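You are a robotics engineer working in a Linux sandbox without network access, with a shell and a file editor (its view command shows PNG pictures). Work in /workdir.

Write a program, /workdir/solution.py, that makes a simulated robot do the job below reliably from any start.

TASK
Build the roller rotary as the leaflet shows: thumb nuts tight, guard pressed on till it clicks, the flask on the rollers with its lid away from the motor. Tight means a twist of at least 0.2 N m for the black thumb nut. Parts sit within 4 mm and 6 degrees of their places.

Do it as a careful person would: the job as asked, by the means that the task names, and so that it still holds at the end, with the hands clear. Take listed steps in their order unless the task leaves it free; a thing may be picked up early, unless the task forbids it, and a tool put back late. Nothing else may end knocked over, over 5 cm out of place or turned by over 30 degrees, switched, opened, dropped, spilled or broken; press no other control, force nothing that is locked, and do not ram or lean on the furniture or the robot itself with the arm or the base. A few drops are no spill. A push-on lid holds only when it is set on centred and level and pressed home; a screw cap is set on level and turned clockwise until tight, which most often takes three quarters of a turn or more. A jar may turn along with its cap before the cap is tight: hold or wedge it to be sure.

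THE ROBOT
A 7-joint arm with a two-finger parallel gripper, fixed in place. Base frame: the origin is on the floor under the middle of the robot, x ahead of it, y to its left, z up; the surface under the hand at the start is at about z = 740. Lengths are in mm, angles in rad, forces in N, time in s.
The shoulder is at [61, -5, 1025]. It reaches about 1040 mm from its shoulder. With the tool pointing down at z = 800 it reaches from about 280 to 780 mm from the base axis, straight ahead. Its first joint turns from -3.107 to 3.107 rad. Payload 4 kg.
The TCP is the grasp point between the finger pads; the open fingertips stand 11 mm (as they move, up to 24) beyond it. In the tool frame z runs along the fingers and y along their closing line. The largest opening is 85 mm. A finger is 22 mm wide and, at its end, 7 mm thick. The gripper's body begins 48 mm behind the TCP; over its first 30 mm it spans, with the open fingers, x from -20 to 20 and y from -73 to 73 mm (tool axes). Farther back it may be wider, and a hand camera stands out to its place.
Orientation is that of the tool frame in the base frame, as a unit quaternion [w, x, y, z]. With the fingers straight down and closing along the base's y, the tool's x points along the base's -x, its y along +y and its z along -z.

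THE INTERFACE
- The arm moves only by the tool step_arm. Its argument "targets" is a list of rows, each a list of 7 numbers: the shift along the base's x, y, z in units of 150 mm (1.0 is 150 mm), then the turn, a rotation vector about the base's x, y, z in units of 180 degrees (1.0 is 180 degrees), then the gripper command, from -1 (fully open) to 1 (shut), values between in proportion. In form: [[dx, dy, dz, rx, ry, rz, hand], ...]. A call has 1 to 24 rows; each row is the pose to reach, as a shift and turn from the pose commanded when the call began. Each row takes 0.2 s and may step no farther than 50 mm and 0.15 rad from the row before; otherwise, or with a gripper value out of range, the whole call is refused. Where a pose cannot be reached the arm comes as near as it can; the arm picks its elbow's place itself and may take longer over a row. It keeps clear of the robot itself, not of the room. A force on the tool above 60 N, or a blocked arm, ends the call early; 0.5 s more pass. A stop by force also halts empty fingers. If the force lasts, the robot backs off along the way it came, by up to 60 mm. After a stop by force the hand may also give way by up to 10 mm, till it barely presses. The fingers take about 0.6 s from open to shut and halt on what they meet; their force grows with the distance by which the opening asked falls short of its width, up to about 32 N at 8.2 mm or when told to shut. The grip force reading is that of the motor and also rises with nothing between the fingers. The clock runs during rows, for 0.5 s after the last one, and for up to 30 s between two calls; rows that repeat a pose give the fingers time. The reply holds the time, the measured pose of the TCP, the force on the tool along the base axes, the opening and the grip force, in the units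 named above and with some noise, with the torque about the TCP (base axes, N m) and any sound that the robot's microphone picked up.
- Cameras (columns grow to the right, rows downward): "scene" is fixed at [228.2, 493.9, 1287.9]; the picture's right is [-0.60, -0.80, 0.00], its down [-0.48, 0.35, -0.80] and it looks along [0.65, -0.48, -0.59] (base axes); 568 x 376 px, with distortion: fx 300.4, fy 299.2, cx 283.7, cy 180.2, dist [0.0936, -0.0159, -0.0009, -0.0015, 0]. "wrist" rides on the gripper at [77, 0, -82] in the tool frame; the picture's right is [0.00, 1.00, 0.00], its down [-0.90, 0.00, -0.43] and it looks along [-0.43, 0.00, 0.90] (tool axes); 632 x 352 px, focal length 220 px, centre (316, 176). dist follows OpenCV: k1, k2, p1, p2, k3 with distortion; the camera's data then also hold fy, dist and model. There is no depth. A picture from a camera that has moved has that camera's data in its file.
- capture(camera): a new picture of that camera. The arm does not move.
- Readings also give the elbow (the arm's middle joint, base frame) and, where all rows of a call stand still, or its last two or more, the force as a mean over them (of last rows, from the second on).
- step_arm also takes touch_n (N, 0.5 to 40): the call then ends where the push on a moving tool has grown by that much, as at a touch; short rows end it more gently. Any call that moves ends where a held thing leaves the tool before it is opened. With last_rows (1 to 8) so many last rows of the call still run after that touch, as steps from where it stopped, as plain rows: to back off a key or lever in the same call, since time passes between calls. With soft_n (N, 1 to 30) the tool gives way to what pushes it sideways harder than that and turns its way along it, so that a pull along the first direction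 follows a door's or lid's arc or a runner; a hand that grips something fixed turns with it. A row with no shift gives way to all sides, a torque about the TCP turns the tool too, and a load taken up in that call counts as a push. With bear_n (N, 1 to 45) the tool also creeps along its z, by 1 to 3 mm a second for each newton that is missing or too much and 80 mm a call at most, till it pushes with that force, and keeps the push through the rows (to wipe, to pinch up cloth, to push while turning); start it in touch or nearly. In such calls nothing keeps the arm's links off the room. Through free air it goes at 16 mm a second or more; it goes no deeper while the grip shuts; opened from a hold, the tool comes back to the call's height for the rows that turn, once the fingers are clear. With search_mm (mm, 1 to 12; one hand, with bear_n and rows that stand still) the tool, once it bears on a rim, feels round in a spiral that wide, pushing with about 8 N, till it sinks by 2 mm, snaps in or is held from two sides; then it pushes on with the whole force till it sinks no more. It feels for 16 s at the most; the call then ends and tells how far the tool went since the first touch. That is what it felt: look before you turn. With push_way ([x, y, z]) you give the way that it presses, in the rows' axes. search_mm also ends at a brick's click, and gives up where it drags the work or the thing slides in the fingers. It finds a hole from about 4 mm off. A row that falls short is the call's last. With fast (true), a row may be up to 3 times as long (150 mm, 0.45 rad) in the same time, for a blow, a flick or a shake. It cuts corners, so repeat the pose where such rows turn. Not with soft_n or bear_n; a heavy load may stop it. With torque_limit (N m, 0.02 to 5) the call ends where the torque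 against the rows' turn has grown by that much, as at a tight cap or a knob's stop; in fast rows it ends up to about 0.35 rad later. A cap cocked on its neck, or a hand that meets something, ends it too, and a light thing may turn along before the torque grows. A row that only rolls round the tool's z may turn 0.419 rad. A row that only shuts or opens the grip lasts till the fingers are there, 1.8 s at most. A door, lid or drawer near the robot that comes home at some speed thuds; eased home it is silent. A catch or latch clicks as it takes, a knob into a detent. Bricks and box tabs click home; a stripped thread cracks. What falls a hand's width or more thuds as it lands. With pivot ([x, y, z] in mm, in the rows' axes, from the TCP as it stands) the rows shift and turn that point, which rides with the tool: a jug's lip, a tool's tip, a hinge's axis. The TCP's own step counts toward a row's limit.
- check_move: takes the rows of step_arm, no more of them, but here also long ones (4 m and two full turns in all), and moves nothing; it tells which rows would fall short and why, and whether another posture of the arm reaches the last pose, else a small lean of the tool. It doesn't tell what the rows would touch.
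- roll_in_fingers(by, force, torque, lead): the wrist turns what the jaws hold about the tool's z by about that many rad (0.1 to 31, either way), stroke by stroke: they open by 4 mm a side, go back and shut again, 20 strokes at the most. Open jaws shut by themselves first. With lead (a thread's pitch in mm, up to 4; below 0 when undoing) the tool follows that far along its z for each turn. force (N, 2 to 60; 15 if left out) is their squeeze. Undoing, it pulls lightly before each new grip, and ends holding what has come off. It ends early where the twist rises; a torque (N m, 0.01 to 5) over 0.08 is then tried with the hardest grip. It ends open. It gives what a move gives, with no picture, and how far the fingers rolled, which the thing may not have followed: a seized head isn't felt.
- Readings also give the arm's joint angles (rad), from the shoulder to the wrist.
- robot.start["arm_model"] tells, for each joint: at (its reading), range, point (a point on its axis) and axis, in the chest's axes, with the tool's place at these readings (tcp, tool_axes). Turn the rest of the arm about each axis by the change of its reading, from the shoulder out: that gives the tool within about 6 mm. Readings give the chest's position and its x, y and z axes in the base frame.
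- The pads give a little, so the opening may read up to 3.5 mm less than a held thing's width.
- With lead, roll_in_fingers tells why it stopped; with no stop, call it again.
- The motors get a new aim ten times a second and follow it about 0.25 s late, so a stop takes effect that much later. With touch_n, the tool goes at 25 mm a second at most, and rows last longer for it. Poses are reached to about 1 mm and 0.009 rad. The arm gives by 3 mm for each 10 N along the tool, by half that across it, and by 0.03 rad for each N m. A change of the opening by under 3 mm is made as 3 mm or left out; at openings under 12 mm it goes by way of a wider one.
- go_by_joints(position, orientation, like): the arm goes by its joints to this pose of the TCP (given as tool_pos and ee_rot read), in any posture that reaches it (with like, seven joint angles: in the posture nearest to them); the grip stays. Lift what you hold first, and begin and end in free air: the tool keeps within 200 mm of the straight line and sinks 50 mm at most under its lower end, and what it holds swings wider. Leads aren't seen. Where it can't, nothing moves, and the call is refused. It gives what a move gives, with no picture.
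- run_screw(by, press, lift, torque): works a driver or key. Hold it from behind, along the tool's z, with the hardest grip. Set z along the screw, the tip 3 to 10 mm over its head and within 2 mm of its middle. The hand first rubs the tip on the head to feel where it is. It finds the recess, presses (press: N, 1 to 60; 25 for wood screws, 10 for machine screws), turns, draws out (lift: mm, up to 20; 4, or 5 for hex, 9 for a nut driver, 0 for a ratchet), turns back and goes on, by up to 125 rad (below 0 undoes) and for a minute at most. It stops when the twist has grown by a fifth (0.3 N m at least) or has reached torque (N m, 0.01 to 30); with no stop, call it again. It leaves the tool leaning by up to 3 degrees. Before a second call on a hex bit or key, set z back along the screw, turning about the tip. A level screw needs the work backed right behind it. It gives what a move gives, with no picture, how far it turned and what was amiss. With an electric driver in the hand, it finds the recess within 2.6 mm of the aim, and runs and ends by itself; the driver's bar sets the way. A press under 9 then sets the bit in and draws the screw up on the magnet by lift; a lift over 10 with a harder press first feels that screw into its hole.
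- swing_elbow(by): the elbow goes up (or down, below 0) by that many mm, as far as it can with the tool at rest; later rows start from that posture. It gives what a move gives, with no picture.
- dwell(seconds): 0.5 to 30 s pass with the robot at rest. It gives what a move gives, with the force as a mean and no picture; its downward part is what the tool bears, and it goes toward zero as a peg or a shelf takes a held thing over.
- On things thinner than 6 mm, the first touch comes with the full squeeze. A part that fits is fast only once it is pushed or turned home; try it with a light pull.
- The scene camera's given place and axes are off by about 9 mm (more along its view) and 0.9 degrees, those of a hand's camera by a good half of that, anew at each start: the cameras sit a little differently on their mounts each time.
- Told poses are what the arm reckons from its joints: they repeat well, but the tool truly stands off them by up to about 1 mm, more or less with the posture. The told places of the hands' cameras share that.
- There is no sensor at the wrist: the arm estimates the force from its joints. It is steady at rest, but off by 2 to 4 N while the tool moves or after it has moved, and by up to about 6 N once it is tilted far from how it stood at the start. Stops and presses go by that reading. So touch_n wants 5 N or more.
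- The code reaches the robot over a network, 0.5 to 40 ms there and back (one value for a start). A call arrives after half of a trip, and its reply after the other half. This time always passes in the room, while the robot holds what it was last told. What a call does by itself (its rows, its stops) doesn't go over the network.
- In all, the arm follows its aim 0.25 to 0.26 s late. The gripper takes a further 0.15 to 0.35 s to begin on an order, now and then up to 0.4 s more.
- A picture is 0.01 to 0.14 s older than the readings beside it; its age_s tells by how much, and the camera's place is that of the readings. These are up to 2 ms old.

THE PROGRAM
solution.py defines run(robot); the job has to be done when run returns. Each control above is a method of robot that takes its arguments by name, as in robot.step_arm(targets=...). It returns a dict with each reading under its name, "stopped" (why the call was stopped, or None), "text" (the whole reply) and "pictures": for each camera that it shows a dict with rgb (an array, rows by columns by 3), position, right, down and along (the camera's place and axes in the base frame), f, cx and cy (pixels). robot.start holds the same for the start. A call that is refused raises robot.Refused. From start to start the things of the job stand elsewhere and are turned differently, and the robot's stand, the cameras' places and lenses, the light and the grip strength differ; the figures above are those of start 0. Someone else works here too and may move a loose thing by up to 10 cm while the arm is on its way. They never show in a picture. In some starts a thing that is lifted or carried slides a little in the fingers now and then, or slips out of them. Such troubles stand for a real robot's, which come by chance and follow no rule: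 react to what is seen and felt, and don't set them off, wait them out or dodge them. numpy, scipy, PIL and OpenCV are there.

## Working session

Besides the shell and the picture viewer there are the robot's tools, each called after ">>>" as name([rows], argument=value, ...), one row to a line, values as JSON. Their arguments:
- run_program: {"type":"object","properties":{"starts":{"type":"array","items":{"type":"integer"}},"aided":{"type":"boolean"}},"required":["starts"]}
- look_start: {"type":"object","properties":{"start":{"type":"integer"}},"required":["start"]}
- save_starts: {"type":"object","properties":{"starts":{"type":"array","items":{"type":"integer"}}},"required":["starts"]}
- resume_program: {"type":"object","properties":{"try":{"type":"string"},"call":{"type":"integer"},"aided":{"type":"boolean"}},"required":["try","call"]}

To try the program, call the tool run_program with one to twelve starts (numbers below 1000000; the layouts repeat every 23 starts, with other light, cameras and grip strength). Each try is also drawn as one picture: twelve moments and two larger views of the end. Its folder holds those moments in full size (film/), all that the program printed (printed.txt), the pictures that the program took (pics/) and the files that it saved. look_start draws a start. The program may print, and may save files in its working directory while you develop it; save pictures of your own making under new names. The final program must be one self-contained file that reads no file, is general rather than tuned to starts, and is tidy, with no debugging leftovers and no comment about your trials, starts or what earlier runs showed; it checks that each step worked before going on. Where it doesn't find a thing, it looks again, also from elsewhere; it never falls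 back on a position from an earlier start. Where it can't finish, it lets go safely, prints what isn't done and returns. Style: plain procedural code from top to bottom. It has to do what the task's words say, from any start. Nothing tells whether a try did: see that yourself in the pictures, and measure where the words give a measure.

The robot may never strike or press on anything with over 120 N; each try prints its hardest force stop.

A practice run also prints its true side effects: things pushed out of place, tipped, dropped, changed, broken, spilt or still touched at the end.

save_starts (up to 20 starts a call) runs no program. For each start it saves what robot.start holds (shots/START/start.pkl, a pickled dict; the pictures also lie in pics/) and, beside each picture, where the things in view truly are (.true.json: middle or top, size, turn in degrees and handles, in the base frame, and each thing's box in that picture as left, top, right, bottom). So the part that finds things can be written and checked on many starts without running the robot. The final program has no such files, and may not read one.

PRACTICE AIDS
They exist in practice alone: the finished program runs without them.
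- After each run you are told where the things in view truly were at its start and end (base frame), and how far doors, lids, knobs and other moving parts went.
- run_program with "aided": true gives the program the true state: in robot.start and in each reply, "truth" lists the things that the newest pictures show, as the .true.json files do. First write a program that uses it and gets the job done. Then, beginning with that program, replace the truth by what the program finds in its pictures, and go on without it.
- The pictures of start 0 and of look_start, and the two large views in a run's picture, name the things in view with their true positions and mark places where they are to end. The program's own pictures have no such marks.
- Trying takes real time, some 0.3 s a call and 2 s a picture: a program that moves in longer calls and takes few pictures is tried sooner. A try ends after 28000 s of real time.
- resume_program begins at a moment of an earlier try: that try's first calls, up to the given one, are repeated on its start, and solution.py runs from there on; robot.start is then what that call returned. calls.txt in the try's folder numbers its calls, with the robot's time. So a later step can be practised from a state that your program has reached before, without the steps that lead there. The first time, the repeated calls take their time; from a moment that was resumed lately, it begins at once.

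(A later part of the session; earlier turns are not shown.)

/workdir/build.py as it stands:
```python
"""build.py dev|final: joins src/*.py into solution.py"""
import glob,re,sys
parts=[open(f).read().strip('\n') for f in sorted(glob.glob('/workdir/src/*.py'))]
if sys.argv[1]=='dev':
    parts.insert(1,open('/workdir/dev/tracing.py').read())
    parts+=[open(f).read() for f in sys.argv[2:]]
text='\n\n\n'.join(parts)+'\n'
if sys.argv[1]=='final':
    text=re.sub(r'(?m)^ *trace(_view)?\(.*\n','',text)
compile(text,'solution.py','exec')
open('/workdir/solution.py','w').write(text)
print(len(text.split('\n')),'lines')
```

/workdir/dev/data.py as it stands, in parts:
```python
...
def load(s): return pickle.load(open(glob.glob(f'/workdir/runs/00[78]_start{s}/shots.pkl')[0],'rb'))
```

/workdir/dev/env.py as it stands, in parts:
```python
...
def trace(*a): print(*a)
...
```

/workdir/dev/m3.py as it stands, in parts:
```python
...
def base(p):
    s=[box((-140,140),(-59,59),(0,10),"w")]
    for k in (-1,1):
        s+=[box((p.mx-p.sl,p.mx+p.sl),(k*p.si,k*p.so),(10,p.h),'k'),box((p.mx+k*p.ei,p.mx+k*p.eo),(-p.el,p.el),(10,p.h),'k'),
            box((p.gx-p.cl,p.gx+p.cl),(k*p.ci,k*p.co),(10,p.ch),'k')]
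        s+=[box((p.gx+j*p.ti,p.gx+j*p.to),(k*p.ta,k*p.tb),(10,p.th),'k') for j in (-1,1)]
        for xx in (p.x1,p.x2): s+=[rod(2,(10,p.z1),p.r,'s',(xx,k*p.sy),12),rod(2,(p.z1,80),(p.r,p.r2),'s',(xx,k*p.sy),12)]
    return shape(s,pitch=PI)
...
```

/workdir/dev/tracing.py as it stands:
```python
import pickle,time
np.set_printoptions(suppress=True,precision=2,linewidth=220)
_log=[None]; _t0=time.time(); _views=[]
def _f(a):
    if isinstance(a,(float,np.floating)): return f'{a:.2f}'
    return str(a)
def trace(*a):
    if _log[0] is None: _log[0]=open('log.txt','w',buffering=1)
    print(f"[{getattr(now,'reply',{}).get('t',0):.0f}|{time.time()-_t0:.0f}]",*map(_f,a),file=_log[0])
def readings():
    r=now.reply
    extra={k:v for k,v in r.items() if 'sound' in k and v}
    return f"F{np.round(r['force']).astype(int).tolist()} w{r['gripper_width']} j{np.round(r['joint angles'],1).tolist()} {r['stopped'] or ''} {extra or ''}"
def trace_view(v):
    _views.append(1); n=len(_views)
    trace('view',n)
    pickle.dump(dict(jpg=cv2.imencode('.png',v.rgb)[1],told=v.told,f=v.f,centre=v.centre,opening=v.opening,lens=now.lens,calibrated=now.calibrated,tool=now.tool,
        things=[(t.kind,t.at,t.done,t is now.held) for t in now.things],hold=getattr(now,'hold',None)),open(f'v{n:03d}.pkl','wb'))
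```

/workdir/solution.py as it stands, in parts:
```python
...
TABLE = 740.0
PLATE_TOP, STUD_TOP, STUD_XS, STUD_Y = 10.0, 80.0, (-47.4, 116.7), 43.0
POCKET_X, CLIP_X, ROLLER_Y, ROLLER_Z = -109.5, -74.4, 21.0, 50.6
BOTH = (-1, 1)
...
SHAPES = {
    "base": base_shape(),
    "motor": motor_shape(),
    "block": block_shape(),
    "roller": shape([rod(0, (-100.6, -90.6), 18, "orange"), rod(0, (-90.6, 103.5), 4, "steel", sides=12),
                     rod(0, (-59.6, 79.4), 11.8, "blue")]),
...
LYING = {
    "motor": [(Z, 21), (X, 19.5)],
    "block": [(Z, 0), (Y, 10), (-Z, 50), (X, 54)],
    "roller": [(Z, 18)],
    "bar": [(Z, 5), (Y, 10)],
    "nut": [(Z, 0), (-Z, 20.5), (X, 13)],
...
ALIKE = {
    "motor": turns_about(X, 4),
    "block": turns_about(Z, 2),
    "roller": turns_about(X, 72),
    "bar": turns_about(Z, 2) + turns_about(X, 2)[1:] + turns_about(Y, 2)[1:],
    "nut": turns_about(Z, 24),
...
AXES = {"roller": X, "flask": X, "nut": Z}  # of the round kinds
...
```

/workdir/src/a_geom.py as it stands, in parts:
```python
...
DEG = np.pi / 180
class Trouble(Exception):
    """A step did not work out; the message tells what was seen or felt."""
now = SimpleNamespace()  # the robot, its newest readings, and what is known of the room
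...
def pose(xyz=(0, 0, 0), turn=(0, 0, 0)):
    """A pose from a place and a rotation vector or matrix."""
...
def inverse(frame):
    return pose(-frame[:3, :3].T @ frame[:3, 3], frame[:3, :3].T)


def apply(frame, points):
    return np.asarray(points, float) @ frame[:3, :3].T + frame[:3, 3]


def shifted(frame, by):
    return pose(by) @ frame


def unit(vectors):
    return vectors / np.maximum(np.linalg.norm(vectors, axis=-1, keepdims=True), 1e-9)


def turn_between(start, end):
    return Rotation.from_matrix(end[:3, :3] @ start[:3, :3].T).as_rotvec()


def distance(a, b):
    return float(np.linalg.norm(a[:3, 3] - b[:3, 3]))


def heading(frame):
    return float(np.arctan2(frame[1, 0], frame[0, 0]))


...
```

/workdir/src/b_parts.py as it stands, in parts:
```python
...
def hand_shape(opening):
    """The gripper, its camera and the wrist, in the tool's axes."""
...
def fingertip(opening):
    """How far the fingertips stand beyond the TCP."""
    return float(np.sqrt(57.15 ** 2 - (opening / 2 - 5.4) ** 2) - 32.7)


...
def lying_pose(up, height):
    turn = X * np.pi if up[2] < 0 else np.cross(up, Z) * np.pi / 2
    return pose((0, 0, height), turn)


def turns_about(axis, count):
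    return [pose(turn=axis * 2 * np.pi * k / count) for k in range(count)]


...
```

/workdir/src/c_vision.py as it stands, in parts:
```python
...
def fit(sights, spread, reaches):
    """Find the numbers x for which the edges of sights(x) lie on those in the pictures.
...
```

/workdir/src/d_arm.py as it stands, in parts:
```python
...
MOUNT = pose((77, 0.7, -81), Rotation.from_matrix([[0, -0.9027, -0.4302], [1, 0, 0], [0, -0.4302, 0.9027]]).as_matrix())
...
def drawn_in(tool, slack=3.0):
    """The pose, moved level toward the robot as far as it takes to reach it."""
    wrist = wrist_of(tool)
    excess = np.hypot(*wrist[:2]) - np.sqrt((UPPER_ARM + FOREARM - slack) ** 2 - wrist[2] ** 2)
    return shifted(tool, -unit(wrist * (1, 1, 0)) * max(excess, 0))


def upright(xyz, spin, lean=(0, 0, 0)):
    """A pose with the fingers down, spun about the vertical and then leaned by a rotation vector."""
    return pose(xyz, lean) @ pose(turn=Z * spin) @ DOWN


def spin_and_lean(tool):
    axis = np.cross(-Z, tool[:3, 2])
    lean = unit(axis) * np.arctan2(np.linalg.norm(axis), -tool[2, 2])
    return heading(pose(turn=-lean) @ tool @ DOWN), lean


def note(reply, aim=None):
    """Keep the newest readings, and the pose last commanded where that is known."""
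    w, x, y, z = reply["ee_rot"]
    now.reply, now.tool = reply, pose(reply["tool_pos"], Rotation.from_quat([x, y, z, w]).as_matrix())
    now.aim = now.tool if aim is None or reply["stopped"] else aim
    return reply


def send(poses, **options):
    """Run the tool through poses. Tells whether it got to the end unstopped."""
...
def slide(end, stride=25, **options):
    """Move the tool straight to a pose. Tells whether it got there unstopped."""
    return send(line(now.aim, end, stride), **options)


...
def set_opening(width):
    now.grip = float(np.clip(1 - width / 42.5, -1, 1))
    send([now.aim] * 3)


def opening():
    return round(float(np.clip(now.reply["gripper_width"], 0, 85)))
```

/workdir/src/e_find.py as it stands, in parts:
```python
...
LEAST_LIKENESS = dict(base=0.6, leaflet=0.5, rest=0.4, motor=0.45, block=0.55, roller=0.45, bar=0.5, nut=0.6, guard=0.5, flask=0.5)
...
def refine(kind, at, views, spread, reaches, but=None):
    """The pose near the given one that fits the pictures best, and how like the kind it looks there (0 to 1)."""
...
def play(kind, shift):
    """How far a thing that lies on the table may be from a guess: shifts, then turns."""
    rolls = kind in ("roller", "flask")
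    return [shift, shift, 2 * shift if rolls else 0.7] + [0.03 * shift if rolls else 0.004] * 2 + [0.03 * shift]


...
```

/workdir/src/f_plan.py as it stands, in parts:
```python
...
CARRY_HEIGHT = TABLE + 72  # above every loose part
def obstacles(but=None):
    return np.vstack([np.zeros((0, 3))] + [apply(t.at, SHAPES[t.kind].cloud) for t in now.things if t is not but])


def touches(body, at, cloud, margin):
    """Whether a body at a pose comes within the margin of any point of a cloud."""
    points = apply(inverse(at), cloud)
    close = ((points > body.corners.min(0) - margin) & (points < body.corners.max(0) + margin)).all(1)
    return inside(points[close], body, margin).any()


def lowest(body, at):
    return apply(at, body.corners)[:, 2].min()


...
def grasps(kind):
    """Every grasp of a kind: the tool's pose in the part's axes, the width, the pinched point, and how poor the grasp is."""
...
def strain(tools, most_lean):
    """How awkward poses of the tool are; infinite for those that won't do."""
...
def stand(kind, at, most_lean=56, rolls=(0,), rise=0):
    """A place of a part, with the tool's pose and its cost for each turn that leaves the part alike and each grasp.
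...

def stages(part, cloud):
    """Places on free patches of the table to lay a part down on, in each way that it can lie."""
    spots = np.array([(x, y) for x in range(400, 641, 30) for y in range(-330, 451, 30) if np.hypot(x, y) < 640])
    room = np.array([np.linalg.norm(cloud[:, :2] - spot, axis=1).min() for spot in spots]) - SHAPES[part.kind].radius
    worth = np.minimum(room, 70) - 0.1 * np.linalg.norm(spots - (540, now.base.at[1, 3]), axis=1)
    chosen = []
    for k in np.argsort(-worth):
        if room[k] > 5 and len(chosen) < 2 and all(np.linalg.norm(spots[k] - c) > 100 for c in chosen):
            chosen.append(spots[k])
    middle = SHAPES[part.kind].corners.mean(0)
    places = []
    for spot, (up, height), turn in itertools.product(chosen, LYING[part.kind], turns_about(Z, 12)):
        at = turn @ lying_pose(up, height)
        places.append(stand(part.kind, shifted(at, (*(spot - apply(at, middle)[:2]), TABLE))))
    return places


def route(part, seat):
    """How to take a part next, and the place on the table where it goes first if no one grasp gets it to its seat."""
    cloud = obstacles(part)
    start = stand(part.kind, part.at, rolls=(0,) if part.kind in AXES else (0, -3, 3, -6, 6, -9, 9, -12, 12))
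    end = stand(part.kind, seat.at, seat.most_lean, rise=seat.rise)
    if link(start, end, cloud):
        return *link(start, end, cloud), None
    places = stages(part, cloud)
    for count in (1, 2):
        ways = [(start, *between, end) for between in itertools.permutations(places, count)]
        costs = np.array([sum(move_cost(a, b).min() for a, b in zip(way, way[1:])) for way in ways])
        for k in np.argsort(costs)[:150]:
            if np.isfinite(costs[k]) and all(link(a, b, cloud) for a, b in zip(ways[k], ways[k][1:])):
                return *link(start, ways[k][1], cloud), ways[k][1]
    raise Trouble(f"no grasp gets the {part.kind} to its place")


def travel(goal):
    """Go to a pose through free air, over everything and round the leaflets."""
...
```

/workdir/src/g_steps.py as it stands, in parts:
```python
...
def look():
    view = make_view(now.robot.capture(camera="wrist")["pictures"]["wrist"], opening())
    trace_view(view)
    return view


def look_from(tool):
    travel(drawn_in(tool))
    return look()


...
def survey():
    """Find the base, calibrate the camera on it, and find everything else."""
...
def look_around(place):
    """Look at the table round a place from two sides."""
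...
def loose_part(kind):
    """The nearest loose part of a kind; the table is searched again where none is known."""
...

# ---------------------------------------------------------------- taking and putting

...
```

View /workdir/dev/a.png

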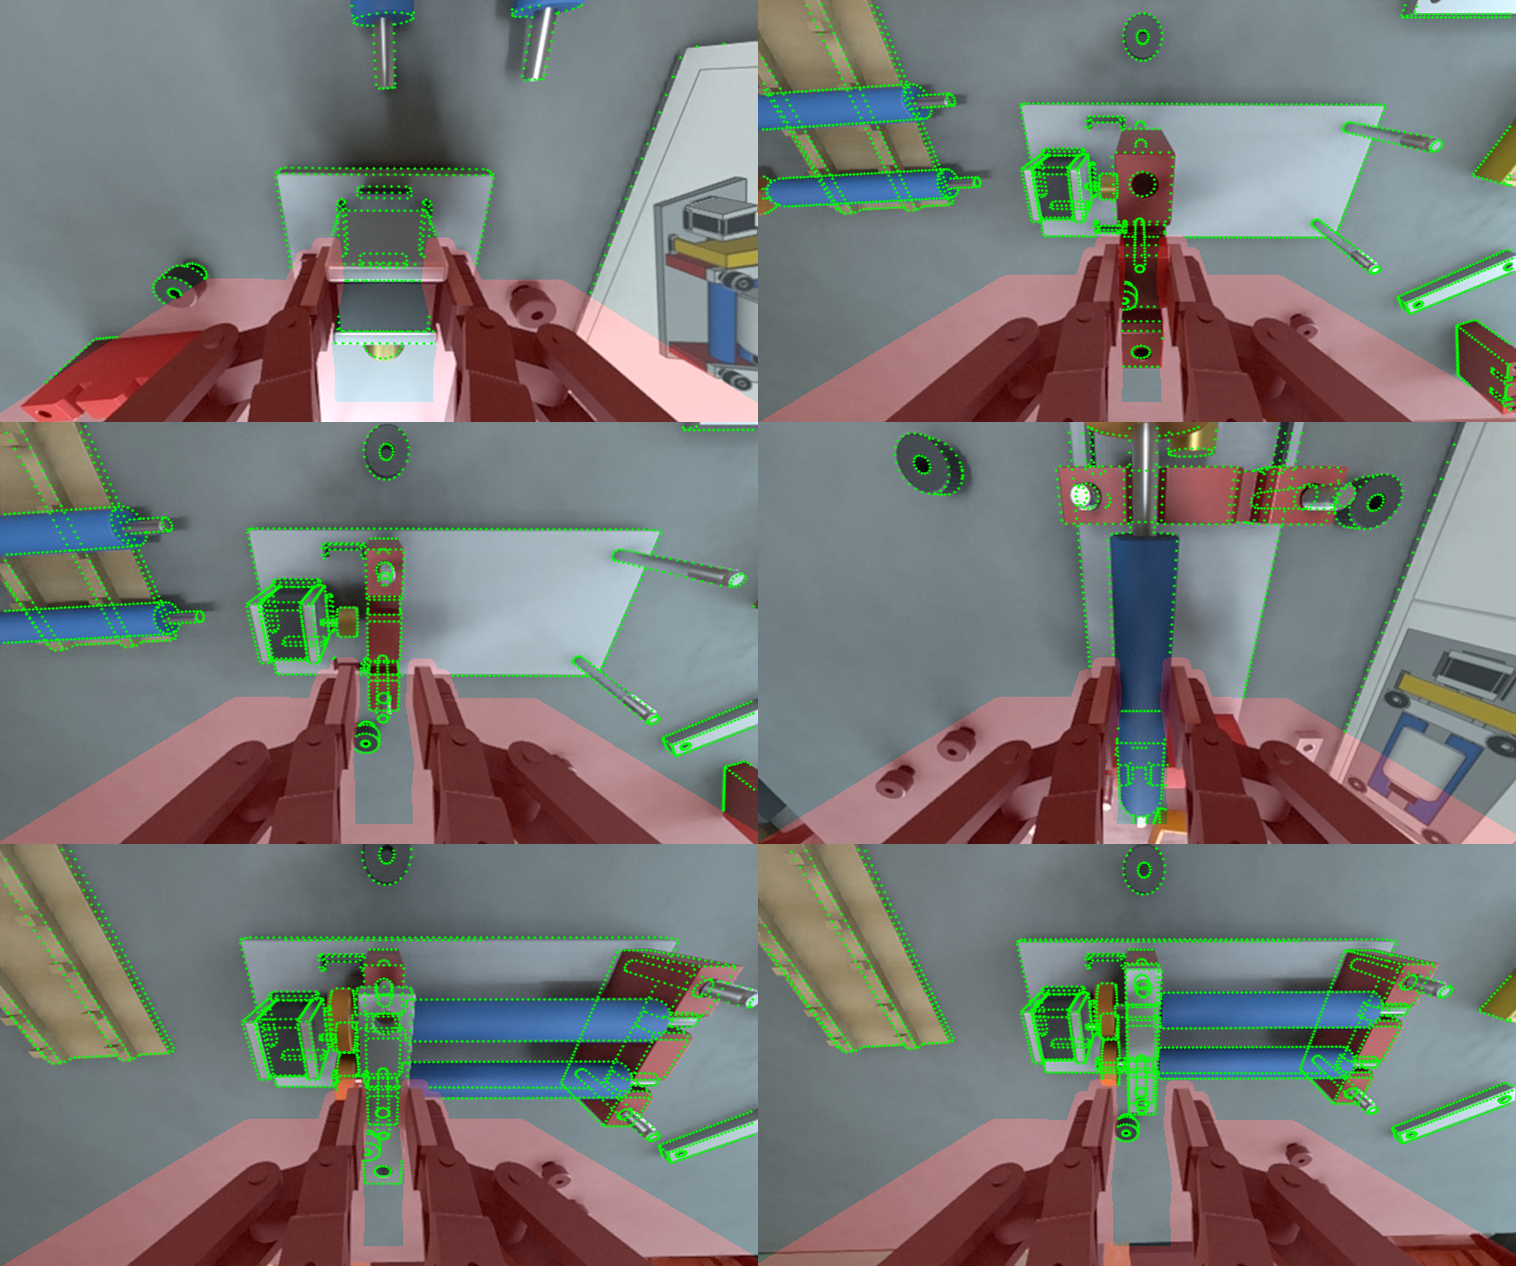

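```bash
cd /workdir && python - <<'E'
s=open('src/g_steps.py').read()
a=s.index('# ---------------------------------------------------------------- taking and putting')
open('src/g_look.py','w').write(s[:a].rstrip()+'\n')
import os; os.remove('src/g_steps.py')
E
cat > src/h_handle.py <<'E'
# ---------------------------------------------------------------- taking and putting

def follow(part, view, shift):
    """Bring a part's pose up to date from one close picture."""
    reaches = (8, 5, 3, 2, 2) if shift > 1 else (5, 3, 2)
    at, likeness = refine(part.kind, part.at, [view], play(part.kind, shift), reaches, part)
    trace("follow", part.kind, (at - part.at)[:3, 3], turn_between(part.at, at) / DEG, likeness)
    if likeness < LEAST_LIKENESS[part.kind] - 0.1:
        raise Trouble(f"the {part.kind} is not where it was")
    change, part.at = at @ inverse(part.at), at
    return change


def pick(part, take):
    """Take a part and lift it clear. It is looked at from above and once more from between the fingers."""
    if abs(opening() - take.opening) > 3:
        set_opening(take.opening)
    above = take.tool @ pose(-75 * Z)
    view = look_from(shifted(above, Z * max(0, CARRY_HEIGHT - lowest(hand_shape(opening()), above))))
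    point = apply(take.tool, Z * fingertip(take.width))
    change = follow(part, view, 2)
    tool = drawn_in(pose(apply(change, point), Z * heading(change)) @ pose(-point) @ take.tool, 1.5)
    ready = drawn_in(tool @ pose(-45 * Z))
    if not (slide(ready) and slide(tool, 15, touch_n=10)) and distance(now.tool, tool) > 2.5:
        raise Trouble(f"the hand met something on its way to the {part.kind}")
    follow(part, look(), 1)
    set_opening(0)
    if not take.width - 4.5 < now.reply["gripper_width"] < take.width + 3:
        set_opening(take.opening)
        raise Trouble(f"the grasp missed the {part.kind}")
    now.held, now.hold = part, between_pads(inverse(now.tool) @ part.at, part.kind, take.grasp)
    now.width = now.reply["gripper_width"]
    rise = CARRY_HEIGHT - min(lowest(SHAPES[part.kind], part.at), lowest(hand_shape(opening()), now.tool))
    if not send([drawn_in(shifted(now.aim, Z * h)) for h in (4, 12, *np.linspace(25, max(rise, 30), 4))]):
        raise Trouble(f"the {part.kind} did not come up ({now.reply['stopped']})")


def between_pads(hold, kind, grasp):
    """A part's pose in the hand once the pads have centred and squared it: the planned one, shifted and pitched."""
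    planned, point = inverse(grasps(kind).tools[grasp]), grasps(kind).points[grasp]
    hold = nearest_alike(kind, hold, planned)
    square = pose(turn=Y * turn_between(planned, hold)[1]) @ planned
    return shifted(square, (apply(hold, point) - apply(square, point)) * (1, 0, 1))


def nearest_alike(kind, at, other):
    """Of the poses that look the same as this one, the one that is turned least from another."""
    best = max((at @ turn for turn in ALIKE[kind]), key=lambda p: np.trace(p[:3, :3].T @ other[:3, :3]))
    if kind in AXES:
        return best @ pose(turn=AXES[kind] * (turn_between(best, other) @ best[:3, :3] @ AXES[kind]))
    return best


def still_held():
    return now.held is not None and now.reply["gripper_width"] > now.width / 2


def check_hold(view):
    """Measure how the held part sits in the fingers; it may have slid or swung in them."""
    part, body = now.held, SHAPES[now.held.kind]
    if not still_held():
        raise Trouble(f"the {part.kind} slipped out of the fingers")
    to_camera, pinch = inverse(MOUNT @ now.lens), pose(Z * (fingertip(opening()) - 8))

    def measure(shift, depth, pitch):
        def hold(x):
            return pinch @ pose(x[:3] + (shift, 0, depth), x[3:] + Y * pitch * DEG) @ inverse(pinch) @ now.hold

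        x, met = fit(lambda x: [(view, body, to_camera @ hold(x), ())], [3, 0.7, 3, 0.006, 0.06, 0.006], (8, 5, 3, 2, 2))
        trace("hold", (shift, depth, pitch), x[:3], x[3:] / DEG, met) if met > 0.6 or not (shift or depth or pitch) else 0
        return met, hold(x)

    met, hold = measure(0, 0, 0)
    if met < 0.75:
        met, hold = max((measure(*start) for start in itertools.product((0, -6, 6), (0, 6), (0, -8, 8, -18, 18))), key=lambda m: m[0])
    if met < 0.5:
        raise Trouble(f"the {part.kind} does not sit in the fingers as it should")
    now.hold, part.at = hold, view.told @ inverse(MOUNT) @ hold


def base_seen(view):
    """The base's pose as this picture shows it, which shares the errors of all else that is measured in it."""
    at, likeness = refine("base", now.base.at, [view], [1, 1, 0.7, 0.001, 0.001, 0.004], (3, 2, 2), now.base)
    trace("base", (at - now.base.at)[:3, 3], turn_between(now.base.at, at) / DEG, likeness)
    return at if likeness > 0.3 else now.base.at


def tool_for(at, near):
    """The tool's pose that puts the held part there, turned as little as may be from a given one."""
    return nearest_alike(now.held.kind, at, near @ now.hold) @ inverse(now.hold)


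def let_go(width):
    """Open the fingers and draw them back."""
    if now.held:
        now.held.at, now.held = now.tool @ now.hold, None
    set_opening(width)
    send([drawn_in(now.aim @ pose(-Z * back)) for back in (4, 10, 20, 40, 60)])


def lay_down(part, put):
    """Put the held part down on the table."""
    travel(drawn_in(shifted(put.tool, Z * (CARRY_HEIGHT - TABLE))))
    check_hold(look())
    tool = tool_for(put.tool @ inverse(grasps(part.kind).tools[put.grasp]), put.tool)
    tool = shifted(tool, Z * (TABLE - lowest(SHAPES[part.kind], tool @ now.hold)))
    if not slide(shifted(tool, 45 * Z)):
        raise Trouble(f"the {part.kind} was not laid down ({now.reply['stopped']})")
    slide(shifted(tool, -2 * Z), 10, touch_n=6)
    if now.tool[2, 3] > tool[2, 3] + 5 or not still_held():
        raise Trouble(f"the {part.kind} was not laid down ({now.reply['stopped']})")
    let_go(put.opening)


def insert(part, seat, put):
    """Lower the held part into its seat, looking again after each time that it catches on something."""
    travel(drawn_in(shifted(put.tool, Z * (seat.rise + 8))))
    for attempt in range(4):
        view = look()
        check_hold(view)
        tool = tool_for(base_seen(view) @ inverse(now.base.at) @ seat.at, put.tool)
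        if not slide(drawn_in(shifted(tool, Z * seat.rise), 0.5), 6):
            raise Trouble(f"the arm was stopped over the seat ({now.reply['stopped']})")
        slide(shifted(tool, -Z * seat.push), 10, touch_n=12)
        short = now.tool[2, 3] - tool[2, 3]
        trace("insert", part.kind, attempt, "short", short, (now.tool - tool)[:2, 3])
        if not still_held():
            raise Trouble(f"the {part.kind} slipped out of the fingers")
        if short < seat.slack:
            return
        slide(drawn_in(shifted(tool, Z * (seat.rise + 8))))
    raise Trouble(f"the {part.kind} does not go into its seat")


def bring(part, seat):
    """Bring a part into its seat, by way of the table where the grasp has to change. The fingers stay shut on it."""
    for _ in range(4):
        take, put, stage = route(part, seat)
        trace("route", part.kind, part.at[:3, 3], "stage" if stage else "direct", [np.r_[spin_and_lean(t.tool)][:3] / DEG for t in (take, put)], take.opening, put.opening)
        pick(part, take)
        if not stage:
            insert(part, seat, put)
            return put
        lay_down(part, put)
    raise Trouble(f"the {part.kind} could not be brought into a good grasp")


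def recover(part):
    """Get the hand free and empty after a trouble, and find out where the part now is."""
    if still_held():
        send([drawn_in(shifted(now.aim, Z * h)) for h in np.linspace(10, max(20, TABLE + 105 - lowest(SHAPES[part.kind], now.tool @ now.hold)), 6)])
        put_aside(part)
    else:
        if now.held:
            part.at, now.held = shifted(now.tool @ now.hold, Z * (TABLE - lowest(SHAPES[part.kind], now.tool @ now.hold))), None
        send([drawn_in(now.aim @ pose(-Z * back)) for back in (8, 20, 40, 70)])
    look_around(part.at[:3, 3])


def put_aside(part):
    """Lay the held part on a free patch of the table in whichever way it is nearest to lying, going down by touch."""
    spot, at = free_spots(obstacles(part), SHAPES[part.kind].radius)[0], now.tool @ now.hold
    ups = [turn[:3, :3] @ up for up, _ in LYING[part.kind] for turn in ALIKE[part.kind]]
    up = at[:3, :3] @ max(ups, key=lambda u: at[2, :3] @ u)
    spin, lean = spin_and_lean(pose(turn=unit(np.cross(up, Z)) * np.arccos(min(1, up[2]))) @ now.tool)
    tools = np.array([pose((*spot, TABLE + 60), Z * turn) @ upright((0, 0, 0), spin, lean) for turn in np.arange(12) * np.pi / 6])
    tool = tools[strain(tools, 90).argmin()]
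    tool = shifted(tool, Z * (TABLE - lowest(SHAPES[part.kind], tool @ now.hold)))
    travel(shifted(tool, Z * (CARRY_HEIGHT - TABLE)))
    slide(shifted(tool, -10 * Z), 10, touch_n=6)
    let_go(min(85, now.width + 20))
E
cat > src/i_job.py <<'E'
# ---------------------------------------------------------------- the job

def seat_of(kind, place, rise, most_lean=16, push=2.0, slack=2.5, drop=0.0):
    """Where a part belongs on the base, and how it is brought there.

    It comes straight down over rise, with the tool leaning by most_lean at most, to drop over its place. The hand aims
    deeper than that by push; if it stops higher by more than slack, the part has caught on something.
    """
    return SimpleNamespace(kind=kind, place=place, at=now.base.at @ place @ pose(Z * drop), rise=rise, most_lean=most_lean,
                           push=push, slack=slack)


def check_seated(part, seat, view=None):
    """Make sure by a picture that a part sits in its seat."""
    view = view or look()
    goal = base_seen(view) @ seat.place
    at, likeness = refine(part.kind, goal, [view], [2, 2, 2, 0.03, 0.03, 0.03], (6, 4, 3, 2, 2), part)
    trace("seated", part.kind, (inverse(goal) @ at)[:3, 3], turn_between(goal, at) / DEG, likeness)
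    part.at = now.base.at @ inverse(goal @ inverse(seat.place)) @ at


def set_in(part, seat):
    let_go(bring(part, seat).opening)
    check_seated(part, seat)


def screw_on(part, seat):
    put = bring(part, seat)
    for k in range(5):
        note(now.robot.roll_in_fingers(by=31, force=20, torque=0.3, lead=1.25))
        trace("roll", now.reply["text"])
        if now.reply["stopped"]:
            break
    now.held = None
    part.at = now.base.at @ seat.place
    let_go(put.opening)
    check_seated(part, seat)


def steps():
    """The leaflet's steps in their order: what is to be done, how, and where."""
    across = Z * 90 * DEG
    yield "the motor in its pocket", set_in, seat_of("motor", pose((POCKET_X, 0, PLATE_TOP + 21)), 16)
    for x in STUD_XS:
        yield "a bearing block on its studs", set_in, seat_of("block", pose((x, 0, PLATE_TOP), across), 74)
    for side in BOTH:
        yield "a roller in its notches", set_in, seat_of("roller", pose((24.7, side * ROLLER_Y, ROLLER_Z)), 22)
    for x in STUD_XS:
        yield "a keeper bar on its studs", set_in, seat_of("bar", pose((x, 0, 67), across), 21, push=0, drop=3)
    for x, side in itertools.product(STUD_XS, BOTH):
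        yield "a thumb nut tight", screw_on, seat_of("nut", pose((x, side * STUD_Y, 72)), 9, 3.5, push=6, slack=9, drop=6)


def do_step(how, seat):
    for tries_left in range(5, -1, -1):
        part = loose_part(seat.kind)
        try:
            how(part, seat)
            part.done = True
            return
        except Trouble as trouble:
            trace("TROUBLE", trouble)
            if not tries_left:
                raise
            print(f"Trying again: {trouble}.")
            recover(part)


def begin(robot):
    now.robot, now.grip, now.lens, now.calibrated, now.things, now.held = robot, -1.0, pose(), False, [], None
    now.guesses = []
    note(robot.start)


def run(robot):
    begin(robot)
    survey()
    for what, how, seat in steps():
        do_step(how, seat)
E
python - <<'E'
s=open('/workdir/src/f_plan.py').read()
a=s.index('def stages'); b=s.index('def route')
s=s[:a]+'''def free_spots(cloud, radius):
    """The two best free patches of the table, well in reach, for a thing of this radius."""
    spots = np.array([(x, y) for x in range(400, 641, 30) for y in range(-330, 451, 30) if np.hypot(x, y) < 640])
    room = np.array([np.linalg.norm(cloud[:, :2] - spot, axis=1).min() for spot in spots]) - radius
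    worth = np.minimum(room, 70) + 5 * np.minimum(room - 10, 0) - 0.1 * np.linalg.norm(spots - (540, now.base.at[1, 3]), axis=1)
    best = spots[worth.argmax()]
    return best, spots[np.where(np.linalg.norm(spots - best, axis=1) > 100, worth, -np.inf).argmax()]


def stages(kind, cloud):
    """Places on free patches of the table to lay a part down on, in each way that it can lie."""
    body, places = SHAPES[kind], []
    for spot, (up, height), turn in itertools.product(free_spots(cloud, body.radius), LYING[kind], turns_about(Z, 12)):
        at = turn @ lying_pose(up, height)
        at = shifted(at, (*(spot - apply(at, body.corners.mean(0))[:2]), TABLE))
        if not touches(body, at, cloud, 8):
            places.append(stand(kind, at))
    return places


'''+s[b:]
s=s.replace("stages(part, cloud)","stages(part.kind, cloud)")
open('/workdir/src/f_plan.py','w').write(s)
E
cat > dev/resume.py <<'E'
import glob
def restore(robot,run,n):
    begin(robot)
    d=pickle.load(open(glob.glob(f'/workdir/runs/{run}*/v{n:03d}.pkl')[0],'rb')); now.lens=d['lens']; now.calibrated=True
    now.things=[SimpleNamespace(kind=k,at=at,done=dn) for k,at,dn,h in d['things']]; now.hold=d['hold']
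    now.base=[t for t in now.things if t.kind=='base'][0]; now.grip=1-now.reply['gripper_width']/42.5 if now.reply['gripper_width']<85 else -1.
E
cat > dev/x.py <<'E'
def run(robot):
    restore(robot,'009_start0',35)
    for t in now.things:
        if t.kind=='leaflet': t.done=True
    for what,how,seat in list(steps())[7:9]: do_step(how,seat)
E
python build.py dev dev/resume.py dev/x.py; tail -12 runs/009_start0/calls.txt
```

```text
1359 lines
133 220.9 s step_arm
134 222.0 s step_arm
135 223.1 s step_arm
136 223.1 s capture
137 225.0 s step_arm
138 226.9 s step_arm
139 226.9 s capture
140 227.9 s step_arm
141 230.2 s step_arm
142 232.0 s step_arm
143 233.5 s step_arm
144 234.4 s step_arm
```

```bash
cd /workdir && ls && wc -l src/*.py dev/*.py && cat build.py && cat src/a_geom.py src/b_parts.py
```

```text
build.py
dev
pics
runs
shots
solution.py
src
start0
  172 src/a_geom.py
  121 src/b_parts.py
  173 src/c_vision.py
  109 src/d_arm.py
  229 src/e_find.py
  162 src/f_plan.py
   88 src/g_look.py
  171 src/h_handle.py
   79 src/i_job.py
   31 dev/base.py
    3 dev/data.py
   58 dev/env.py
   10 dev/kin.py
   20 dev/m1.py
   15 dev/m2.py
   58 dev/m3.py
   30 dev/meas.py
   11 dev/mont.py
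   29 dev/p1.py
   13 dev/rect.py
    6 dev/resume.py
    8 dev/show.py
    5 dev/sv.py
   27 dev/t1.py
    8 dev/t2.py
   32 dev/t3.py
   20 dev/t4.py
   28 dev/t5.py
   12 dev/t6.py
    6 dev/t7.py
   14 dev/tab.py
   18 dev/tracing.py
    5 dev/x.py
 1771 total
"""build.py dev|final: joins src/*.py into solution.py"""
import glob,re,sys
parts=[open(f).read().strip('\n') for f in sorted(glob.glob('/workdir/src/*.py'))]
if sys.argv[1]=='dev':
    parts.insert(1,open('/workdir/dev/tracing.py').read())
    parts+=[open(f).read() for f in sys.argv[2:]]
text='\n\n\n'.join(parts)+'\n'
if sys.argv[1]=='final':
    text=re.sub(r'(?m)^ *trace(_view)?\(.*\n','',text)
compile(text,'solution.py','exec')
open('/workdir/solution.py','w').write(text)
print(len(text.split('\n')),'lines')
import functools
import itertools
from types import SimpleNamespace

import cv2
import numpy as np
from scipy.spatial.transform import Rotation

X, Y, Z = np.eye(3)
DEG = np.pi / 180


class Trouble(Exception):
    """A step did not work out; the message tells what was seen or felt."""


now = SimpleNamespace()  # the robot, its newest readings, and what is known of the room


# ---------------------------------------------------------------- poses (4 x 4, mm)

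def pose(xyz=(0, 0, 0), turn=(0, 0, 0)):
    """A pose from a place and a rotation vector or matrix."""
    out = np.eye(4)
    turn = np.asarray(turn, float)
    out[:3, :3] = turn if turn.ndim == 2 else cv2.Rodrigues(turn)[0]
    out[:3, 3] = xyz
    return out


def inverse(frame):
    return pose(-frame[:3, :3].T @ frame[:3, 3], frame[:3, :3].T)


def apply(frame, points):
    return np.asarray(points, float) @ frame[:3, :3].T + frame[:3, 3]


def shifted(frame, by):
    return pose(by) @ frame


def unit(vectors):
    return vectors / np.maximum(np.linalg.norm(vectors, axis=-1, keepdims=True), 1e-9)


def turn_between(start, end):
    return Rotation.from_matrix(end[:3, :3] @ start[:3, :3].T).as_rotvec()


def distance(a, b):
    return float(np.linalg.norm(a[:3, 3] - b[:3, 3]))


def heading(frame):
    return float(np.arctan2(frame[1, 0], frame[0, 0]))


def wrap(angle):
    return (angle + np.pi) % (2 * np.pi) - np.pi


# ---------------------------------------------------------------- shapes made of convex solids

def loft(ring_a, ring_b, colour):
    """The convex solid between two rings of corners: its faces, and the edges between them."""
    a, b = np.array(ring_a, float), np.array(ring_b, float)
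    n = len(a)
    middle = (a.mean(0) + b.mean(0)) / 2
    faces = [np.array([a[i], a[(i + 1) % n], b[(i + 1) % n], b[i]]) for i in range(n)] + [a, b]
    normals = unit(np.array([np.cross(f[1] - f[0], f[2] - f[1]) for f in faces]))
    normals *= np.sign([m @ (f[0] - middle) for m, f in zip(normals, faces)])[:, None]
    planes = np.c_[normals, [-m @ f[0] for m, f in zip(normals, faces)]]
    edges = []
    for i in range(n):
        edges += [(a[i], b[i], i - 1 if i else n - 1, i), (a[i], a[(i + 1) % n], i, n), (b[i], b[(i + 1) % n], i, n + 1)]
    return SimpleNamespace(planes=planes, faces=faces, edges=edges, colour=colour, corners=np.vstack([a, b]))


def prism(axis, outline, low, high, colour):
    """An outline in the two other axes, drawn out along one axis."""
    return loft(np.insert(np.array(outline, float), axis, low, 1), np.insert(np.array(outline, float), axis, high, 1), colour)


def box(xs, ys, zs, colour):
    return prism(2, [(xs[0], ys[0]), (xs[1], ys[0]), (xs[1], ys[1]), (xs[0], ys[1])], *zs, colour)


def rod(axis, span, radii, colour, at=(0, 0), sides=24):
    """A cylinder or cut cone along one axis."""
    angles = np.arange(sides) * 2 * np.pi / sides
    circle = np.c_[np.cos(angles), np.sin(angles)] * (2 / (1 + np.cos(np.pi / sides)))
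    rings = [np.insert(circle * r + at, axis, s, 1) for s, r in zip(span, np.broadcast_to(radii, 2))]
    return loft(*rings, colour)


def depth_in(solid, points):
    """How far points lie inside a solid; below 0 outside."""
    return -(points @ solid.planes[:, :3].T + solid.planes[:, 3]).max(1)


def hull(solids):
    """A body that is good for telling what it hides or touches."""
    corners = np.vstack([s.corners for s in solids])
    return SimpleNamespace(solids=solids, corners=corners, radius=np.linalg.norm(corners, axis=1).max(),
                           planes=np.vstack([s.planes for s in solids]),
                           firsts=np.cumsum([0] + [len(s.planes) for s in solids[:-1]]))


def shape(solids, holes=(), pitch=3.0):
    """Sample a body's edges and skin. A hole is (axis, place along it, centre, radius, side it opens to)."""
    edges, skin, colours = [], [], []
    for solid in solids:
        rows, patches = [], []
        for a, b, i, j in solid.edges:
            count = max(1, round(np.linalg.norm(b - a) / pitch))
            rest = np.r_[unit(b - a), solid.planes[i, :3], solid.planes[j, :3]]
            rows += [np.r_[a + (b - a) * (k + 0.5) / count, rest] for k in range(count)]
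        for face, plane in zip(solid.faces, solid.planes):
            if len(face) == 4:
                u, v = [(np.arange(n) + 0.5) / n for n in
                        (max(1, round(np.linalg.norm(face[k] - face[0]) / (1.5 * pitch))) for k in (1, 3))]
                u, v = [g.reshape(-1, 1) for g in np.meshgrid(u, v)]
                points = (face[0] * (1 - u) + face[1] * u) * (1 - v) + (face[3] * (1 - u) + face[2] * u) * v
            else:
                points = np.vstack([face.mean(0) + (face[::2] - face.mean(0)) * k for k in (0.45, 0.8)])
            patches.append(np.c_[points, np.tile(plane[:3], (len(points), 1))])
        rows, patches = np.array(rows), np.vstack(patches)
        for other in solids:
            if other is not solid:
                seam = -0.05 if other.colour == solid.colour else 0.05
                rows = rows[depth_in(other, rows[:, :3]) < seam]
                patches = patches[depth_in(other, patches[:, :3]) < -0.05]
        edges.append(rows)
        skin.append(patches)
        colours += [solid.colour] * len(patches)
    skin, colours = np.vstack(skin), np.array(colours)
    for axis, level, centre, radius, side in holes:
        angles = np.arange(16) * np.pi / 8
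        circle = np.c_[np.cos(angles), np.sin(angles)]
        normal = np.tile(np.eye(3)[axis] * side, (16, 1))
        edges.append(np.c_[np.insert(circle * radius + centre, axis, level, 1),
                           np.insert(circle[:, ::-1] * (-1, 1), axis, 0, 1), normal, normal * 0.5])
        keep = np.linalg.norm(skin[:, :3] - np.insert(np.array(centre, float), axis, level), axis=1) > radius + 1
        skin, colours = skin[keep], colours[keep]
    edges = np.vstack(edges)
    body = hull(solids)
    body.points, body.tangents, body.left, body.right = np.split(edges, 4, axis=1)
    body.crease = (body.left * body.right).sum(1) < 0.8
    body.skin, body.skin_normals, body.colours = skin[:, :3], skin[:, 3:], colours
    body.cloud = np.vstack([body.corners, body.points[::2], body.skin[::2]])
    return body


def hidden(points, eye, body, grow=-0.25):
    """Which points the body hides from the eye, all in the body's axes."""
    if not len(points):
        return np.zeros(0, bool)
    a = points @ body.planes[:, :3].T + body.planes[:, 3] - grow
    b = body.planes[:, :3] @ eye + body.planes[:, 3] - grow
    cross = a / np.where(np.abs(a - b) < 1e-9, 1e-9, a - b)
    enter = np.maximum.reduceat(np.where(a > 0, np.where(b > 0, 2, cross), 0), body.firsts, axis=1)
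    leave = np.minimum.reduceat(np.where((a <= 0) & (b > 0), cross, 1), body.firsts, axis=1)
    return (enter < leave).any(1)


def inside(points, body, margin=0.0):
    """Which points, in the body's axes, lie in the body or within the margin of it."""
    if not len(points):
        return np.zeros(0, bool)
    gaps = np.maximum.reduceat(points @ body.planes[:, :3].T + body.planes[:, 3], body.firsts, axis=1)
    return gaps.min(1) < margin
# ---------------------------------------------------------------- the parts

TABLE = 740.0
PLATE_TOP, STUD_TOP, STUD_XS, STUD_Y = 12.0, 80.4, (-47.4, 116.8), 43.0
POCKET_X, CLIP_X, ROLLER_Y, ROLLER_Z = -109.5, -74.4, 21.0, 53.0
BOTH = (-1, 1)


def base_shape():
    solids = [box((-140, 140), (-59, 59), (0, 11.4), "pale")]
    for s in BOTH:
        solids += [box((POCKET_X - 16, POCKET_X + 16), (s * 22, s * 25.3), (11.4, 20.8), "dark"),
                   box((POCKET_X + s * 20.7, POCKET_X + s * 23.7), (-14, 14), (11.4, 20.8), "dark"),
                   box((CLIP_X - 11, CLIP_X + 11), (s * 47.2, s * 50.4), (11.4, 19), "dark")]
        solids += [box((CLIP_X + t * 12.1, CLIP_X + t * 14.3), (s * 41.6, s * 50.4), (11.4, 19.3), "dark") for t in BOTH]
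        for x in STUD_XS:
            solids += [rod(2, (11.4, 77.4), 3.8, "steel", (x, s * STUD_Y), 12),
                       rod(2, (77.4, STUD_TOP), (3.8, 3), "steel", (x, s * STUD_Y), 12)]
    return shape(solids, pitch=4.0)


def block_shape():
    solids = [box((-54, 54), (-10, 10), (0, 36.6), "red"),
              prism(1, [(-16.4, 36.6), (16.4, 36.6), (16.4, 47), (13.5, 50), (-13.5, 50), (-16.4, 47)], -10, 10, "red")]
    solids += [prism(1, [(s * 25.6, 36.6), (s * 54, 36.6), (s * 54, 50), (s * 28.5, 50), (s * 25.6, 47)], -10, 10, "red")
               for s in BOTH]
    return shape(solids, [(2, z, (s * STUD_Y, 0), 4.4, side) for s in BOTH for z, side in ((0, -1), (50, 1))])


def motor_shape():
    core = [(-20.8, -17), (-17, -20.8), (17, -20.8), (20.8, -17), (20.8, 17), (17, 20.8), (-17, 20.8), (-20.8, 17)]
    return shape([box((s * 12.5, s * 19.5), (-20.7, 20.7), (-20.7, 20.7), "grey") for s in BOTH] +
                 [prism(0, core, -12.5, 12.5, "dark"), rod(0, (19.5, 31.6), 2.3, "steel", sides=8),
                  rod(0, (31.6, 43.7), 10.2, "brass")])


@functools.cache
def hand_shape(opening):
    """The gripper, its camera and the wrist, in the tool's axes."""
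    half, tip = opening / 2, fingertip(opening)
    solids = []
    for s in BOTH:
        links = [(half - 1, tip - 37), (half + 32, tip - 37), (76, -65), (76, -95), (5, -95), (min(half - 2, 12), -55)]
        solids += [box((-11, 11), (s * half, s * (half + 7.5)), (tip - 38, tip), "dark"),
                   box((-11, 11), (s * (half + 7.5), s * (half + 12)), (tip - 38, tip - 9), "dark"),
                   prism(0, [(s * y, z) for y, z in links], -20, 20, "dark")]
    solids += [box((-20, 20), (-40, 40), (-90, -48), "dark"), rod(2, (-360, -86), 45, "dark", sides=8),
               box((35, 103), (-15, 15), (-120, -73), "dark"), box((-63, -30), (-19, 19), (-118, -68), "dark"),
               box((30, 88), (-46, 46), (-170, -132), "dark")]
    return hull(solids)


def fingertip(opening):
    """How far the fingertips stand beyond the TCP."""
    return float(np.sqrt(57.15 ** 2 - (opening / 2 - 5.4) ** 2) - 32.7)


SHAPES = {
    "base": base_shape(),
    "motor": motor_shape(),
    "block": block_shape(),
    "roller": shape([rod(0, (-100.6, -90.6), 18, "orange"), rod(0, (-90.6, 103.5), 4, "steel", sides=12),
                     rod(0, (-59.6, 79.4), 11.8, "blue")]),
    "bar": shape([box((-53.8, 53.8), (-9.9, 9.9), (-5, 5), "grey")],
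                 [(2, 5 * side, (s * STUD_Y, 0), 4.4, side) for s in BOTH for side in BOTH]),
    "nut": shape([rod(2, (0, 8.8), 8, "dark"), rod(2, (8.8, 20.3), 13, "dark")], [(2, 20.5, (0, 0), 3.9, 1), (2, 0, (0, 0), 3.9, -1)]),
    "guard": shape([box((-11, 11), (-45.8, 45.8), (63, 66), "yellow"), box((-11, -8.3), (-42, 42), (28, 63), "yellow")] +
                   [box((-11, 11), (s * 42, s * 45.8), (0.5, 63), "yellow") for s in BOTH]),
    "flask": shape([rod(0, (-54, -51), (24, 27), "steel"), rod(0, (-51, 27), 27, "steel"), rod(0, (27, 35), (27, 22), "steel"),
                    rod(0, (35, 39), (22, 14), "steel"), rod(0, (39, 54), 14, "dark")]),
    "rest": shape([box((-55, 55), (-95, 95), (0, 5), "wood"), box((-41, -31), (-95, 95), (5, 14), "wood"),
                   box((19, 29), (-95, 95), (5, 14), "wood")], pitch=4.0),
    "leaflet": shape([prism(0, [(-96, 0), (96, 0), (58, 265), (56, 265)], -210, 210, "steel")], pitch=8.0),
}
SHAPES["rest"].cloud = shape([box((-55, 55), (-95, 95), (0, 5), "wood"), box((-41, 41), (-95, 95), (5, 18), "wood")]).cloud

# The ways that each kind can lie: which of its axes is up, and how high its origin is then. It is laid out in the first.
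LYING = {
    "motor": [(Z, 21), (X, 19.5)],
    "block": [(Z, 0), (Y, 10), (-Z, 50), (X, 54)],
    "roller": [(Z, 18)],
    "bar": [(Z, 5), (Y, 10)],
    "nut": [(Z, 0), (-Z, 20.5), (X, 13)],
    "guard": [(X, 11), (Z, 0), (-X, 11), (-Z, 66), (Y, 46)],
    "flask": [(Z, 30), (X, 54)],
    "rest": [(Z, 0)],
}


def lying_pose(up, height):
    turn = X * np.pi if up[2] < 0 else np.cross(up, Z) * np.pi / 2
    return pose((0, 0, height), turn)


def turns_about(axis, count):
    return [pose(turn=axis * 2 * np.pi * k / count) for k in range(count)]


# The turns that leave each kind looking and working the same.
ALIKE = {
    "motor": turns_about(X, 4),
    "block": turns_about(Z, 2),
    "roller": turns_about(X, 72),
    "bar": turns_about(Z, 2) + turns_about(X, 2)[1:] + turns_about(Y, 2)[1:],
    "nut": turns_about(Z, 24),
    "guard": [pose()],
    "flask": turns_about(X, 72),
}
AXES = {"roller": X, "flask": X, "nut": Z}  # of the round kinds

# Pinches: the point between the pads, the closing line, the width there, and how far the fingertips may pass the point.
PINCHES = {
    "motor": [((0, 0, 0), Y, 41.5, (6, 1))],
    "block": [((0, 0, 40), Y, 20, (5, 1)), ((0, 0, 25), Z, 50, (5, 1)), ((35, 0, 25), Z, 50, (3,)), ((35, 0, 30), Y, 20, (5,)),
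              ((0, 0, 14), Y, 20, (3,))],
    "roller": [((5, 0, 0), Y, 23.6, (5, 3))],
    "bar": [((0, 0, 0), Y, 20, (2, 0.5, -1))],
    "nut": [((0, 0, 14.5), Y, 26, (5, 2))],
    "guard": [((0, 0, 63), X, 22, (2.5,))] + [((0, s * 44, z), Y, 4, (3, -1)) for s in BOTH for z in (24, 32, 50)],
    "flask": [((-8, 0, 0), Y, 54, (9, 5)), ((17, 0, 0), Y, 54, (6, 3)), ((-36, 0, 0), Y, 54, (6, 3))],
}
```

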